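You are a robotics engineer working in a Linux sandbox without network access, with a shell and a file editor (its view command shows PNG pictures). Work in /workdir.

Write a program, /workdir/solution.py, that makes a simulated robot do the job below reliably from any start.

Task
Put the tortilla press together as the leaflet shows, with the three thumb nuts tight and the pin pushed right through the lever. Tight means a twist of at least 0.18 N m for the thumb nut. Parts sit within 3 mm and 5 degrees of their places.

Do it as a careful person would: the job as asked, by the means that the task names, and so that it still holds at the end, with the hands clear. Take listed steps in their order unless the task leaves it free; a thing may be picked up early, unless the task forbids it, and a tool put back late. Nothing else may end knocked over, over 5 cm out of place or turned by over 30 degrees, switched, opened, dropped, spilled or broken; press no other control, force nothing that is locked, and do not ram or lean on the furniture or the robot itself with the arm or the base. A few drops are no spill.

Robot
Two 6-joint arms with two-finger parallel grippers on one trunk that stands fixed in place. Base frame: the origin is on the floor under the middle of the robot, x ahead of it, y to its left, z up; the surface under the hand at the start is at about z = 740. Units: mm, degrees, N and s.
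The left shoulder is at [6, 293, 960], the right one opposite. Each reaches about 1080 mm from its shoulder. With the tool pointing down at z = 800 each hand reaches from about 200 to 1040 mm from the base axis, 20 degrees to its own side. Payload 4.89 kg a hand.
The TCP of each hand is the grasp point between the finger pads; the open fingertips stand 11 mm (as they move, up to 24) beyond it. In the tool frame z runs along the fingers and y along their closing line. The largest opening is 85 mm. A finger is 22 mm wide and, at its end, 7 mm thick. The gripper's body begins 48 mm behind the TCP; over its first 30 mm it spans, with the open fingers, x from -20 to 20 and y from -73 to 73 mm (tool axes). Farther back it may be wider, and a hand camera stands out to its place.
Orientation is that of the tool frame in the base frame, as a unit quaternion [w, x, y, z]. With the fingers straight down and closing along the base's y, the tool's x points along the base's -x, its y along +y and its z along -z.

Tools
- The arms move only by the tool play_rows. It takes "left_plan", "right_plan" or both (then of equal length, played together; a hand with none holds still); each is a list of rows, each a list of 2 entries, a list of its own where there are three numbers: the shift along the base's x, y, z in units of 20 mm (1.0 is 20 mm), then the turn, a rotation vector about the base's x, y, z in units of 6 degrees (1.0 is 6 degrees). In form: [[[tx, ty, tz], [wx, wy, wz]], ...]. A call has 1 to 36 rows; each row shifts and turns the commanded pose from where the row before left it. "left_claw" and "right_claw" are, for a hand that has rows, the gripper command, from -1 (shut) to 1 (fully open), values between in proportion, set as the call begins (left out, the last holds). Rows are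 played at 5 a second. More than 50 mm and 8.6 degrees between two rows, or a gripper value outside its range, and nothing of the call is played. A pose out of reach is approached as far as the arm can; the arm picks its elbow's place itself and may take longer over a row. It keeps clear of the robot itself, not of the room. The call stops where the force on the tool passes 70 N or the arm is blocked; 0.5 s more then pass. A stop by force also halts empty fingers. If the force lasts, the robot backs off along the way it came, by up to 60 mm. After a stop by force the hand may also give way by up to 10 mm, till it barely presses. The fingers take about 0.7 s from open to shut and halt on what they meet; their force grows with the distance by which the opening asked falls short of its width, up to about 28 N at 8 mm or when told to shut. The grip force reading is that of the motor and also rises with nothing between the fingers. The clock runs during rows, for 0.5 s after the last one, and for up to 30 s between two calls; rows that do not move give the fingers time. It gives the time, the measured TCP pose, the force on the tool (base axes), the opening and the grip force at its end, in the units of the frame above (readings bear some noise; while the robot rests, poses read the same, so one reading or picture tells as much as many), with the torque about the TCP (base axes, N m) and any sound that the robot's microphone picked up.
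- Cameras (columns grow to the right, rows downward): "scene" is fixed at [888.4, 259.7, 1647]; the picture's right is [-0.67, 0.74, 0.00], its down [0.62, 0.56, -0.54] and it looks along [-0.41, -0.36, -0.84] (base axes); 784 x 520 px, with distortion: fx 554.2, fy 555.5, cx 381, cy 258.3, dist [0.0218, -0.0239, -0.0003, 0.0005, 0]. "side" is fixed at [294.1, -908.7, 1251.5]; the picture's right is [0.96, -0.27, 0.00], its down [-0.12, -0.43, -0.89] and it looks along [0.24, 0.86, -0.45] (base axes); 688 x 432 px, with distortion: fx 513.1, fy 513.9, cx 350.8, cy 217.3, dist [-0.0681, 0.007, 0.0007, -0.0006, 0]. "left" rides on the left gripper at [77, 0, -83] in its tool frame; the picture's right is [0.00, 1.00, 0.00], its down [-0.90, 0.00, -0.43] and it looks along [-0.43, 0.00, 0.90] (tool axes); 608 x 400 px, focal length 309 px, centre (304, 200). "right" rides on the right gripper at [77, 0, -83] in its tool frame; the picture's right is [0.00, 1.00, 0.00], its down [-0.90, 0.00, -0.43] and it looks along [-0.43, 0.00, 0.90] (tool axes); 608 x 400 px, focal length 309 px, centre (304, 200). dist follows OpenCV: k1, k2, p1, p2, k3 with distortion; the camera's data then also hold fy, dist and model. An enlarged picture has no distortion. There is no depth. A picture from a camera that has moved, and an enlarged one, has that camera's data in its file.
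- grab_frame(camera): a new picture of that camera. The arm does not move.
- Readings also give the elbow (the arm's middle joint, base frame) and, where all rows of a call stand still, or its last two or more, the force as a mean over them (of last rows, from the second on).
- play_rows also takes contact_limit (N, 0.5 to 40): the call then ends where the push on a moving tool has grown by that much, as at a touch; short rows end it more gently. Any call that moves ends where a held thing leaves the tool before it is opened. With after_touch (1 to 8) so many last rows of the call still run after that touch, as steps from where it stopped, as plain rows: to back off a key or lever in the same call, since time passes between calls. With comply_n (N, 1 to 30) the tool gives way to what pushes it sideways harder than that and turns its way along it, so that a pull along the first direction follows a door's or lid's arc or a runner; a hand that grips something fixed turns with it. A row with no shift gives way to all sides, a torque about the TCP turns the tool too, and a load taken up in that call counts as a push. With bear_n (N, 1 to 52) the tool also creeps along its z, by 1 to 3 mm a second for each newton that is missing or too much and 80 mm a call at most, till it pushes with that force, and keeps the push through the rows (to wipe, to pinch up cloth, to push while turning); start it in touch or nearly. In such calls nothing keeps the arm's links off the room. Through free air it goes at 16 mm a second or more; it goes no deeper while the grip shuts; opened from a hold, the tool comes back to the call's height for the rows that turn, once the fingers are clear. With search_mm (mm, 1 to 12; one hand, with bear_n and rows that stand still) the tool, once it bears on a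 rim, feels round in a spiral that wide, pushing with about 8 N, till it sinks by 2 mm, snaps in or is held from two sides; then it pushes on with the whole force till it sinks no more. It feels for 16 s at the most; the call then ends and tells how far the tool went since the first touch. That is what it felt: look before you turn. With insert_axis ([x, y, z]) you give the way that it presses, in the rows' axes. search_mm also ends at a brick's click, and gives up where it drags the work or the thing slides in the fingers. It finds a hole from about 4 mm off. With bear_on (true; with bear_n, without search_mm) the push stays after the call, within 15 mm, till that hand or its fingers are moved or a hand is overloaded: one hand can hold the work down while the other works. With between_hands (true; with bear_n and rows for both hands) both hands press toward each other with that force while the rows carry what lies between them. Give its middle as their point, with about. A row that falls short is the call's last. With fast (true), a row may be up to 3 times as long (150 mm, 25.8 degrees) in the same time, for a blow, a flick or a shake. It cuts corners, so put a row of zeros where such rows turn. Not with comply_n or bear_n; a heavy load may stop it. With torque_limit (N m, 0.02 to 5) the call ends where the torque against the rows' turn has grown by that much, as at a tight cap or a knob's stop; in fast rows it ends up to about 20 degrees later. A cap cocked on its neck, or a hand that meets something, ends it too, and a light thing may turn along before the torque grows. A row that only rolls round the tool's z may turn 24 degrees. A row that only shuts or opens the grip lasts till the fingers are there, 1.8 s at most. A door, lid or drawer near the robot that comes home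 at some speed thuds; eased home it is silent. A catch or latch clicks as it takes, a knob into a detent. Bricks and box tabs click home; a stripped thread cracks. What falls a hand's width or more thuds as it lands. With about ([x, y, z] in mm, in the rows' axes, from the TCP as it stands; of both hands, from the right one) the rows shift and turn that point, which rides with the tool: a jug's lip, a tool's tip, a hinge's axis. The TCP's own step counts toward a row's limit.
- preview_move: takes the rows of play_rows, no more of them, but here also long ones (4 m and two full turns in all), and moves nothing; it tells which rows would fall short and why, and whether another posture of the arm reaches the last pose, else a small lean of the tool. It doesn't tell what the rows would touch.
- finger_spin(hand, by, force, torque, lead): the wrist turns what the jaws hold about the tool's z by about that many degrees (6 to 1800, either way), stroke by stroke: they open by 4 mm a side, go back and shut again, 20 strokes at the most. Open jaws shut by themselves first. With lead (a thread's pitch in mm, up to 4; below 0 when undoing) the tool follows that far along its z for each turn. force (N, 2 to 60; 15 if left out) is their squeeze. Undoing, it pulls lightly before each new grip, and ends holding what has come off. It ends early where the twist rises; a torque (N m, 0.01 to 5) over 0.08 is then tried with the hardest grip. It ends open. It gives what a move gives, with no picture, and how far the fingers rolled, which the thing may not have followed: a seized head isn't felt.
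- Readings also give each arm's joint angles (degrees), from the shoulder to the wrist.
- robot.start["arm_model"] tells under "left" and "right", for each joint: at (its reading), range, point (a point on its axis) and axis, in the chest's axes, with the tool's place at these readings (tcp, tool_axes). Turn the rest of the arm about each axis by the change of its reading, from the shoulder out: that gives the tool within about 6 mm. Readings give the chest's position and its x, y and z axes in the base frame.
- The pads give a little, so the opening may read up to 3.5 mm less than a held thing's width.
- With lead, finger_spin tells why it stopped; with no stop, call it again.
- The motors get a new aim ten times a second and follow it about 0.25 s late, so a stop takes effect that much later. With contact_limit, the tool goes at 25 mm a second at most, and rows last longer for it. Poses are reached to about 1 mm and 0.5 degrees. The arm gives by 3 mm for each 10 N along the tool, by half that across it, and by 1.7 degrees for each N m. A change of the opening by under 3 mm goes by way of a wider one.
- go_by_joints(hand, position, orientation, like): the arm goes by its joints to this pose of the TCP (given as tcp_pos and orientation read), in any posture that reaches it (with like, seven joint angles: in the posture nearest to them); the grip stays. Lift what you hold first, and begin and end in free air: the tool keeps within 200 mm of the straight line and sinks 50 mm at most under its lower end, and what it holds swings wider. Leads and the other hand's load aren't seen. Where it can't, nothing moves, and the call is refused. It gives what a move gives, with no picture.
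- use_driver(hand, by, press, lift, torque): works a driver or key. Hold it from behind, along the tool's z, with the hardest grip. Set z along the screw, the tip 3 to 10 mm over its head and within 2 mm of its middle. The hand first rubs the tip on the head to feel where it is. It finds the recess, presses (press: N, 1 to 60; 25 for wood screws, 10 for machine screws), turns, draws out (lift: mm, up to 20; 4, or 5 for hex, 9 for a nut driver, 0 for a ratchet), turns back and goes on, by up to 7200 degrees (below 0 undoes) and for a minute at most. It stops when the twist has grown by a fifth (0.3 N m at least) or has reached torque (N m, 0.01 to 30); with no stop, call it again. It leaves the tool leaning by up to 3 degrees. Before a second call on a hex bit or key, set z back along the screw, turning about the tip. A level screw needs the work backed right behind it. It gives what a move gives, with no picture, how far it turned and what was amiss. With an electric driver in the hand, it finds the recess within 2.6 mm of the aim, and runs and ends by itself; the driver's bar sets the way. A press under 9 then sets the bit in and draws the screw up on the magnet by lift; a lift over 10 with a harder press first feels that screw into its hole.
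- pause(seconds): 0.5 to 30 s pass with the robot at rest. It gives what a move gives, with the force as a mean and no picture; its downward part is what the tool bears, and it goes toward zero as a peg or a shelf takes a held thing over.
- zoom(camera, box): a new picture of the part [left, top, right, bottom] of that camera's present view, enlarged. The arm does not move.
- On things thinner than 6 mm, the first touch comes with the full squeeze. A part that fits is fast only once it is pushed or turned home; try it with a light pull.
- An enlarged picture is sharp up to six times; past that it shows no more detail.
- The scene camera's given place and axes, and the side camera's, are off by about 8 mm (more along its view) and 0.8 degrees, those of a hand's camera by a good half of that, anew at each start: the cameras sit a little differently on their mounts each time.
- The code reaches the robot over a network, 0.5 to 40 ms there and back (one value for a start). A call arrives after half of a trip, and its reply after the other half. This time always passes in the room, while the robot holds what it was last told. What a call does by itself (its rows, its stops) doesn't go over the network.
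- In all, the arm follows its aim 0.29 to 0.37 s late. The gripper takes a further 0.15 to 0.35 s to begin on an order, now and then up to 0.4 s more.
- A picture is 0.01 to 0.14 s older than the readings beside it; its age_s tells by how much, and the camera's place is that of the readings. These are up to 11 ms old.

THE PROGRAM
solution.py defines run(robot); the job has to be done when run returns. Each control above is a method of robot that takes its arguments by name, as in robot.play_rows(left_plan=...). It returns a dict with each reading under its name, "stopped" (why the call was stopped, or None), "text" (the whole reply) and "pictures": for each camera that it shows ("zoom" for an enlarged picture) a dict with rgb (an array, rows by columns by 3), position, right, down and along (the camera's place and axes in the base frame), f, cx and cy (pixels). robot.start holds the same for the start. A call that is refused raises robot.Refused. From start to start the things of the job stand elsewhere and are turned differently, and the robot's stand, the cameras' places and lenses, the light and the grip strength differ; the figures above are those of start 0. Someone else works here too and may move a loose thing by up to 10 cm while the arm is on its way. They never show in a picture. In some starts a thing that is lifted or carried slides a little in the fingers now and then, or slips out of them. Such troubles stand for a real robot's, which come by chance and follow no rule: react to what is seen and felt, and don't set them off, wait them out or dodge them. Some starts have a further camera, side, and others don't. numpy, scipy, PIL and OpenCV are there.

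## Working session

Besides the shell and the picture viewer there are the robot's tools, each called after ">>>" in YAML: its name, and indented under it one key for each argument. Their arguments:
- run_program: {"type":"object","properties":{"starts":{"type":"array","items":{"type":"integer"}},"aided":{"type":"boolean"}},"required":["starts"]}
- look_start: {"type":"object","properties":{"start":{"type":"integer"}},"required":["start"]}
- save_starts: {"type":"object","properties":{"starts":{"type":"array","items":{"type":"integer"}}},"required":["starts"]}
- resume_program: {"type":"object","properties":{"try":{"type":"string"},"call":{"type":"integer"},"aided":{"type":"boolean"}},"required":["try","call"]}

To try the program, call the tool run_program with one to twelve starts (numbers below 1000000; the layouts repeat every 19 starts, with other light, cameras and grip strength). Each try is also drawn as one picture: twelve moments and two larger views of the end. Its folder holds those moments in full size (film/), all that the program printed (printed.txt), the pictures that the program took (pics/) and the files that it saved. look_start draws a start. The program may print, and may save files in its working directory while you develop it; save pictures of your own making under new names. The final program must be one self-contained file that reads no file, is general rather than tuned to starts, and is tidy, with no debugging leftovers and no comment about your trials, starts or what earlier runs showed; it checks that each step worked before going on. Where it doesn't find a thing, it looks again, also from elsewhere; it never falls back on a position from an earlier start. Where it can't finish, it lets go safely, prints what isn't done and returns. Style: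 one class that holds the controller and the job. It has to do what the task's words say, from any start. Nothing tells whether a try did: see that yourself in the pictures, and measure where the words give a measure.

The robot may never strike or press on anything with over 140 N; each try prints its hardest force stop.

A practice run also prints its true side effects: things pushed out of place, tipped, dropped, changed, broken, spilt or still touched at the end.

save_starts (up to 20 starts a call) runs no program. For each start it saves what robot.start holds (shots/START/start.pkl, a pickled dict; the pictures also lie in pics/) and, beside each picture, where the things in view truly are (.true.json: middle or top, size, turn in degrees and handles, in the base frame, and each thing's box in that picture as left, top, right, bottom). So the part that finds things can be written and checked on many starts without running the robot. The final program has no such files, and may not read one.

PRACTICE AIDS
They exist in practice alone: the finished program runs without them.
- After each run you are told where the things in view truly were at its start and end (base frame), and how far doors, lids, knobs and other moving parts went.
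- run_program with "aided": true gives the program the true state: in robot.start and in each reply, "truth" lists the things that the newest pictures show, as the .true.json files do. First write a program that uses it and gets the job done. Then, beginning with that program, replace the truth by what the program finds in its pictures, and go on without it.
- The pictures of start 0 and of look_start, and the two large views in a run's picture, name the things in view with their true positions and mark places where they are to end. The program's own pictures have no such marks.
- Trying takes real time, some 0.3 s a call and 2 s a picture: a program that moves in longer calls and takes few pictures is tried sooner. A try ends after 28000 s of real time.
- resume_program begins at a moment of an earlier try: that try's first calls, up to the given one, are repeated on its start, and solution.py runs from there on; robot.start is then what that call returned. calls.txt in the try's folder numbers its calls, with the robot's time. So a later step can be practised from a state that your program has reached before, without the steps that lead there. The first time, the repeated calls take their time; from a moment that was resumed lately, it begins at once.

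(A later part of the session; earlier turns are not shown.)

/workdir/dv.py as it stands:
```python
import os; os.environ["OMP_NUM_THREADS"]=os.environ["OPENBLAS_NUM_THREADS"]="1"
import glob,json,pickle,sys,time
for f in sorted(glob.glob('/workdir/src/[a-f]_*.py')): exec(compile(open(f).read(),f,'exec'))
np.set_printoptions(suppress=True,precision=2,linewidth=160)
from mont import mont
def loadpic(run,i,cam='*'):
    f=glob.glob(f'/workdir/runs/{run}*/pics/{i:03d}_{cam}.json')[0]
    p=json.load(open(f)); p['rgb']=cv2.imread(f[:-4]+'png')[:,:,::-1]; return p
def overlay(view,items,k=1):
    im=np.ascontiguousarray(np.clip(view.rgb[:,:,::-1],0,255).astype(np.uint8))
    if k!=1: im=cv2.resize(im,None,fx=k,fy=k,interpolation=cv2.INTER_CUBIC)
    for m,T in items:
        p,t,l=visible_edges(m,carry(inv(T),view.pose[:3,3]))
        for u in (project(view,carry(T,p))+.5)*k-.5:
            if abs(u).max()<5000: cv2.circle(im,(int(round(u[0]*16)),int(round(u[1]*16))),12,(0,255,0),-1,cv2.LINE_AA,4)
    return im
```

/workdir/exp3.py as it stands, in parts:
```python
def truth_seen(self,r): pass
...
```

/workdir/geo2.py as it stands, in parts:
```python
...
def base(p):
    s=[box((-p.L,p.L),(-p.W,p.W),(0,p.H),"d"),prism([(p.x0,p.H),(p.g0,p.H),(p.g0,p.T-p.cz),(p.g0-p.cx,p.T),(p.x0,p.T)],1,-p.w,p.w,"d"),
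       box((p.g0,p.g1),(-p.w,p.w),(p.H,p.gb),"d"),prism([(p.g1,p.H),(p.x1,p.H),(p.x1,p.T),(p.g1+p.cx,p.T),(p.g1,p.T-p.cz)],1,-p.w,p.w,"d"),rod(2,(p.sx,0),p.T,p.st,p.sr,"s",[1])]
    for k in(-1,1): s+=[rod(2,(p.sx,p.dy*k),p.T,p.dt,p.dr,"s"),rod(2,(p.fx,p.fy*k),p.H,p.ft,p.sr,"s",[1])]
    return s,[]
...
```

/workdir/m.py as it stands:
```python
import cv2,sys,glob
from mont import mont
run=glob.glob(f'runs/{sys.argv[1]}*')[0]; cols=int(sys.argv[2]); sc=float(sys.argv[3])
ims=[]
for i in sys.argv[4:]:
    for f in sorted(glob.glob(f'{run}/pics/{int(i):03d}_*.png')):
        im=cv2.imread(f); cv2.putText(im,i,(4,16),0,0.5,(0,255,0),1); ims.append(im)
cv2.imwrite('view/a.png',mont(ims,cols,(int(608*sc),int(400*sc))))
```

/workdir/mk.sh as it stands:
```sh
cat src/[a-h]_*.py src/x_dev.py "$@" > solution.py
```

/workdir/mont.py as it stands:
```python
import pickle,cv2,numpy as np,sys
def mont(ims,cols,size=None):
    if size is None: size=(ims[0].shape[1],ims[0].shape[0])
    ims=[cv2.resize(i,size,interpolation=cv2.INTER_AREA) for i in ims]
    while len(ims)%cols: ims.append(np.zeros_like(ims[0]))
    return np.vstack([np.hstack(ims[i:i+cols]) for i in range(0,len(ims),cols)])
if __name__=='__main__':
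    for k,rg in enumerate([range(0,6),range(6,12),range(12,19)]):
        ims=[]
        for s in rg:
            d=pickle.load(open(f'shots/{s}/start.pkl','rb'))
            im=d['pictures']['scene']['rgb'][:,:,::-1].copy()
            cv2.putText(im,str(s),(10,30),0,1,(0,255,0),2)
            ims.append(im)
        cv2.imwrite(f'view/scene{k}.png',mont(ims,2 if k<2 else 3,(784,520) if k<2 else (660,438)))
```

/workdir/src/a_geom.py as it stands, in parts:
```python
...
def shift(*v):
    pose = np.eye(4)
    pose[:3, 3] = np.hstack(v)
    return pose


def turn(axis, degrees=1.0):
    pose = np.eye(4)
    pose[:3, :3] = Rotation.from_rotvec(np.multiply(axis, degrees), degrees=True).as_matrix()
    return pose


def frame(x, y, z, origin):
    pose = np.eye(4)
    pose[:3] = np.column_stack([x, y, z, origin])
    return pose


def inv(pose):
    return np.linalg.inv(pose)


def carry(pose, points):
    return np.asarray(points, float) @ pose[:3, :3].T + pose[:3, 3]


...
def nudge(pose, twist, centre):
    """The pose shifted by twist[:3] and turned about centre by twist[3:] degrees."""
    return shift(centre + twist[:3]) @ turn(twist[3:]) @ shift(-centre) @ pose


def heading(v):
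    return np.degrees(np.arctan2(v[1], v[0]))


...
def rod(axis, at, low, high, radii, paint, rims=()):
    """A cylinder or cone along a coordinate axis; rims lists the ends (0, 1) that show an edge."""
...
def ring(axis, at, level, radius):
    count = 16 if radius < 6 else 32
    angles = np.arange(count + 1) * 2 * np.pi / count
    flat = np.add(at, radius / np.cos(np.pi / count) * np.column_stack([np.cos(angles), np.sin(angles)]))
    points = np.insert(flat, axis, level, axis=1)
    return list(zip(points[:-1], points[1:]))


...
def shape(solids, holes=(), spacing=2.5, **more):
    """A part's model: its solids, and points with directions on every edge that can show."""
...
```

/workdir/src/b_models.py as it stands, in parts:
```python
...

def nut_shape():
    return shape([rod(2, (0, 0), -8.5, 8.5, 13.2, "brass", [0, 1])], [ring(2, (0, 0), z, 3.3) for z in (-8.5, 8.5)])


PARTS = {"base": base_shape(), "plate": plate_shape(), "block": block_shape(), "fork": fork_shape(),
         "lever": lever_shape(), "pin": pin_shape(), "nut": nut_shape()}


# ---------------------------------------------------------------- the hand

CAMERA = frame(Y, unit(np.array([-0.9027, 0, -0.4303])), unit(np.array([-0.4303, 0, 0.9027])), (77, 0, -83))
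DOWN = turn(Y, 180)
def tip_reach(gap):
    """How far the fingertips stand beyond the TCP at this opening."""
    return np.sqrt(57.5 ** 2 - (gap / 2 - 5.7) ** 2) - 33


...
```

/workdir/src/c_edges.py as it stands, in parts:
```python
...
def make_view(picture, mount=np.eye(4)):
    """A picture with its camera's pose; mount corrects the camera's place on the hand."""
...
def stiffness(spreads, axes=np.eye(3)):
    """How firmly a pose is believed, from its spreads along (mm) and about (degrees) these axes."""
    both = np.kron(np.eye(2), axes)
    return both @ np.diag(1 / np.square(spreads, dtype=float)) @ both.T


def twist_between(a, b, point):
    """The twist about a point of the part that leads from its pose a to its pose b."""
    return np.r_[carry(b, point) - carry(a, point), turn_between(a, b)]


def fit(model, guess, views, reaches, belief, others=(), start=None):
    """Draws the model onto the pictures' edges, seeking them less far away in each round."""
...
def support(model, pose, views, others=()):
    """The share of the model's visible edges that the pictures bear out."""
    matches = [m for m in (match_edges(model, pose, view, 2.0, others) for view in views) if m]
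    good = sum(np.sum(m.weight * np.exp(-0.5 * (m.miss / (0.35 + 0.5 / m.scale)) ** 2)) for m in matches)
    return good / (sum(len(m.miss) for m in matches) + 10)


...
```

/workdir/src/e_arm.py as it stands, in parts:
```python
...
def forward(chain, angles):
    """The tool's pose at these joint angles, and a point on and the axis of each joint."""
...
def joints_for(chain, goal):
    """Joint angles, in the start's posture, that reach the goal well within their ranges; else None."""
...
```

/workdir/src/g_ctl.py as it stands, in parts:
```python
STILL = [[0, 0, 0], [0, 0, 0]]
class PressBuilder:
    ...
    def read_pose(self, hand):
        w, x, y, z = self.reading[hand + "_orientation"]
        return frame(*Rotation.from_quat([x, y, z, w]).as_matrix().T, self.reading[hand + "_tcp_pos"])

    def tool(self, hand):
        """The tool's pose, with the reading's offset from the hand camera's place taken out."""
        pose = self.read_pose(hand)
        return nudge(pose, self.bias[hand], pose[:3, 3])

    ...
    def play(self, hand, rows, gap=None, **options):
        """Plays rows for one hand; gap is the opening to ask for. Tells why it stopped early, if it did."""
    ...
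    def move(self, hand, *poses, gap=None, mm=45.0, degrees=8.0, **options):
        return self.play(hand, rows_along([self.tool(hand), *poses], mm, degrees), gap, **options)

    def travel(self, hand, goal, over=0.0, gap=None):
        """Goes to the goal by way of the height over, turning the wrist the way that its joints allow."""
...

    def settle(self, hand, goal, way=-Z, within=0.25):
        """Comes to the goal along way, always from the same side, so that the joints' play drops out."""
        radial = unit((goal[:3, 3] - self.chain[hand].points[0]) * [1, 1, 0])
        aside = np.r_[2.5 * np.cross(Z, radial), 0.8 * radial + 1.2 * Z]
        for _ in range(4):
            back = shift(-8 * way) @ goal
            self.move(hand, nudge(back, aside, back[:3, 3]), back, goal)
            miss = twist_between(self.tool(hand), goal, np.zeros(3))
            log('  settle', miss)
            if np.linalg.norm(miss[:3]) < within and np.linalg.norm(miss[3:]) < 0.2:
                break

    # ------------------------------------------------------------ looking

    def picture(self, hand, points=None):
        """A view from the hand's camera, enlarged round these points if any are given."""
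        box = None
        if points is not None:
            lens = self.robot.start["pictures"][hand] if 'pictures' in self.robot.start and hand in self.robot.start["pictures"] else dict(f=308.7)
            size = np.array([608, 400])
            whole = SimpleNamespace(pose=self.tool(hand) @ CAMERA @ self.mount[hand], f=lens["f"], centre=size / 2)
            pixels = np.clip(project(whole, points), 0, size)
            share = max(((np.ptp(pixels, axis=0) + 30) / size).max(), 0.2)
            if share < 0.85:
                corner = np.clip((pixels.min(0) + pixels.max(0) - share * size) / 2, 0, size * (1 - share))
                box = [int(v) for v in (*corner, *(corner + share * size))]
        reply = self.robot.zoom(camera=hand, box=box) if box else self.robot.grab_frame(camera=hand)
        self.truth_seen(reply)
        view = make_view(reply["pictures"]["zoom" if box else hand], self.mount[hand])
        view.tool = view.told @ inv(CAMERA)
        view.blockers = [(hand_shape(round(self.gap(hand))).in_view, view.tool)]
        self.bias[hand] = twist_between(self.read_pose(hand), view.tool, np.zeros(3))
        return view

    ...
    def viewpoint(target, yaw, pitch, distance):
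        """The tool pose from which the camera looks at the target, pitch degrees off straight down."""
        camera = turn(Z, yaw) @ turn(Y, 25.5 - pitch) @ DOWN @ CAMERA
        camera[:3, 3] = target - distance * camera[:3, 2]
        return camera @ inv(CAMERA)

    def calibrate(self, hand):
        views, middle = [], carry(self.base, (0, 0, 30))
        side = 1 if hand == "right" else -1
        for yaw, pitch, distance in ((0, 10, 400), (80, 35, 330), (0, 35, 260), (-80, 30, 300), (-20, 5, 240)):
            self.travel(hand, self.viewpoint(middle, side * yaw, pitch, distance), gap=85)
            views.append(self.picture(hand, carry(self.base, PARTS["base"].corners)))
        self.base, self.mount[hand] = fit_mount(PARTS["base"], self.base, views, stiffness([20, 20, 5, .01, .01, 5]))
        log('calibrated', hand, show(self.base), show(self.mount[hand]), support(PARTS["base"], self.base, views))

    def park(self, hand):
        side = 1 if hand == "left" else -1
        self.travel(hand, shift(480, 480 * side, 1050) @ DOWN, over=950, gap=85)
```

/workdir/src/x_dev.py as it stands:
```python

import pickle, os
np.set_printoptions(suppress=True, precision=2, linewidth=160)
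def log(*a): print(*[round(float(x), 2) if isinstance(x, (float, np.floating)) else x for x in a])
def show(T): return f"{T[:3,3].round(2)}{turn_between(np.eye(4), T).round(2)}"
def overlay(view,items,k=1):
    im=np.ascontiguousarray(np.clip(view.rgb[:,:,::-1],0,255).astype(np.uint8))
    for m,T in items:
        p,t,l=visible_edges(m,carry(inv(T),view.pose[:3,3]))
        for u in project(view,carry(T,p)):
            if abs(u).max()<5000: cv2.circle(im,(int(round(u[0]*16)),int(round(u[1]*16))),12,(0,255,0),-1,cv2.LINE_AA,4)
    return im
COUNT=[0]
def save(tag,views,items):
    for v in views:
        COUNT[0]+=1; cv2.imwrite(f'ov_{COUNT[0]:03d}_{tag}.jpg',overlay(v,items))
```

```bash
cd /workdir; cat runs/005*/printed.txt; ls runs/005*/ | tr '\n' ' '; tail -3 runs/005*/calls.txt
```

```text
calibrated right [498.42 -22.74 740.26][-0.   -0.   -1.11] [-2.17 -0.91 -2.28][-0.15  0.38 -0.3 ] 0.84
calibrated left [497.83 -22.7  740.85][-0.01 -0.01 -1.95] [-0.66  0.21 -3.37][ 0.58 -0.47  1.09] 0.67
look plate [411.46 208.61 749.16][-0.01  0.27 -2.71] 0.73
  settle [ 0.15 -0.65 -0.17  0.08 -0.12 -0.31]
  settle [ 0.65 -0.15 -0.37 -0.16  0.13  0.26]
  settle [ 0.05  1.45  0.93  0.    0.12 -0.15]
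  settle [ 0.25 -0.25 -0.17  0.16  0.12  0.02]
 at grasp [-0.85 -0.85 -0.17  0.16 -0.04  0.02] (array([0.2, 0. , 0.2]), 44.2, 0.1, 52.9)
 shut (array([-0.4, -0.2,  0.3]), 29.9, 38.0, 54.3)
 lifted (array([-0.3, -0.6, -4.3]), 29.9, 37.0, 56.4)
 inhand plate [ 0.33 -0.03  0.33 -0.4  -0.67  0.15] 0.45 centre [-0.5   5.18 21.95]
 inhand plate [ 0.12 -0.21 -0.13  0.06 -0.16  0.37] 0.4 centre [-0.38  4.98 21.82]
  settle [ 0.34  0.29 -0.24 -0.16 -0.2   0.19]
  settle [ 0.24 -0.81  0.76 -0.08  0.21  0.03]
  settle [-0.06  0.39 -1.34 -0.16 -0.03 -0.3 ]
  settle [ 0.54 -0.51  0.96  0.16 -0.2   0.19]
 down stopped in row 11 (left hand): the force on the tool changed by as much as was asked; the commanded pose now lies on the row's line, as far along as the tool got [-0.32  0.87  7.4  -0.2   0.2   0.06] (array([ 0.2, -0.7, -4.5]), 29.9, 37.3, 66.9)
look block [591.03 203.34 755.1 ][-0.68  0.1  -2.82] 0.75
  settle [ 0.02  0.    0.22  0.3  -0.1  -0.25]
  settle [-0.08  0.2  -0.28 -0.1   0.15 -0.09]
  settle [-0.28 -0.3   0.62  0.14 -0.1   0.15]
  settle [-0.18  0.1  -0.18 -0.18  0.07 -0.25]
 at grasp [ 0.12 -0.3   0.42 -0.18  0.07  0.23] (array([0.1, 0.6, 0.1]), 69.7, 0.1, 83.7)
 shut (array([0.5, 0.6, 0.1]), 55.2, 37.9, 86.0)
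 lifted (array([ 0.5,  0.2, -0.5]), 51.0, 1.8, 88.1)
 inhand block [-0.9  -0.3   0.77  0.04 -2.25 -0.22] 0.21 centre [-1.25 -0.18 17.06]
 inhand block [ 0.3  -0.98  0.31  0.01  0.15 -0.1 ] 0.08 centre [-0.95 -1.15 17.37]
  settle [ 1.    0.53  1.27 -0.27  0.11  0.03]
  settle [-1.2  -0.87 -0.43  0.22 -0.06  0.03]
  settle [ 0.9   0.03 -0.03 -0.1   0.27  0.04]
  settle [-0.6   0.53 -0.03 -0.19 -0.29 -0.3 ]
 down stopped in row 5 (left hand): the force on the tool changed by as much as was asked; the commanded pose now lies on the row's line, as far along as the tool got [ 1.07  0.7  25.64  0.18  0.29  0.31] (array([-1.7,  0.3,  0. ]), 0.0, 31.1, 97.0)
look nut [ 476.02 -205.76  757.25][ 1.39 -1.52 -0.  ] 0.63
  settle [-0.4  -0.79  0.03  0.13  0.19 -0.15]
  settle [ 0.5   0.61 -0.57 -0.44  0.18  0.07]
  settle [-0.5  -0.79 -0.47  0.25 -0.5   0.07]
  settle [-0.3   0.31  0.23  0.02  0.3  -0.03]
 at grasp [ 0.6  -0.09  0.43  0.02  0.19 -0.04] (array([ 0.6,  0.6, -0.1]), 40.7, 0.0, 116.4)
 shut (array([ 0.7, -0.7, -0.6]), 27.4, 38.0, 118.0)
 lifted (array([-0.8, -1.4, -0.3]), 27.4, 37.5, 120.2)
 inhand nut [ 0.35  0.31 -0.63  0.9   0.84  0.  ] 0.52 centre [-0.2   0.24 19.  ]
 inhand nut [ 0.35 -0.01 -0.27  0.52  1.63  0.  ] 0.59 centre [ 0.15  0.23 18.73]
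  settle [ 0.25 -0.34 -0.11  0.23  0.16 -0.15]
  settle [-0.35  0.26  0.69 -0.12 -0.07 -0.05]
  settle [ 0.55 -0.54 -0.31 -0.13 -0.19  0.3 ]
  settle [-0.25  0.06 -0.21  0.11  0.27  0.08]
 down stopped in row 5 (right hand): the force on the tool changed by as much as was asked; the commanded pose now lies on the row's line, as far along as the tool got [ 0.14 -0.58  1.59  0.01 -0.08 -0.11] (array([-0.4,  0.1,  1.8]), 27.4, 37.6, 129.3)
calls.txt film film.png ov_001_plate.jpg ov_002_plate.jpg ov_003_heldplate.jpg ov_004_heldplate.jpg ov_005_hoverplate.jpg ov_006_block.jpg ov_007_block.jpg ov_008_heldblock.jpg ov_009_heldblock.jpg ov_010_hoverblock.jpg ov_011_nut.jpg ov_012_nut.jpg ov_013_heldnut.jpg ov_014_heldnut.jpg ov_015_hovernut.jpg pics printed.txt solution.py state.pkl 92 127.6 s grab_frame
93 129.3 s play_rows
94 129.3 s grab_frame
```

```bash
cd /workdir; cat > o.py <<'E'
import cv2,sys,glob
from mont import mont
run=sorted(glob.glob(f'runs/{sys.argv[1]}*'))[0]; cols=int(sys.argv[2]); sc=float(sys.argv[3])
ims=[]
for i in sys.argv[4:]:
    for f in sorted(glob.glob(f'{run}/ov_{int(i):03d}_*.jpg')):
        im=cv2.imread(f); cv2.putText(im,f.split('ov_')[-1][:-4],(4,16),0,0.6,(255,255,0),2); ims.append(im)
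cv2.imwrite('view/a.png',mont(ims,cols,(int(608*sc),int(400*sc))))
E
python3 o.py 005 3 .9 3 5 8 11 13 15
```

```text
(no output)
```

View /workdir/view/a.png

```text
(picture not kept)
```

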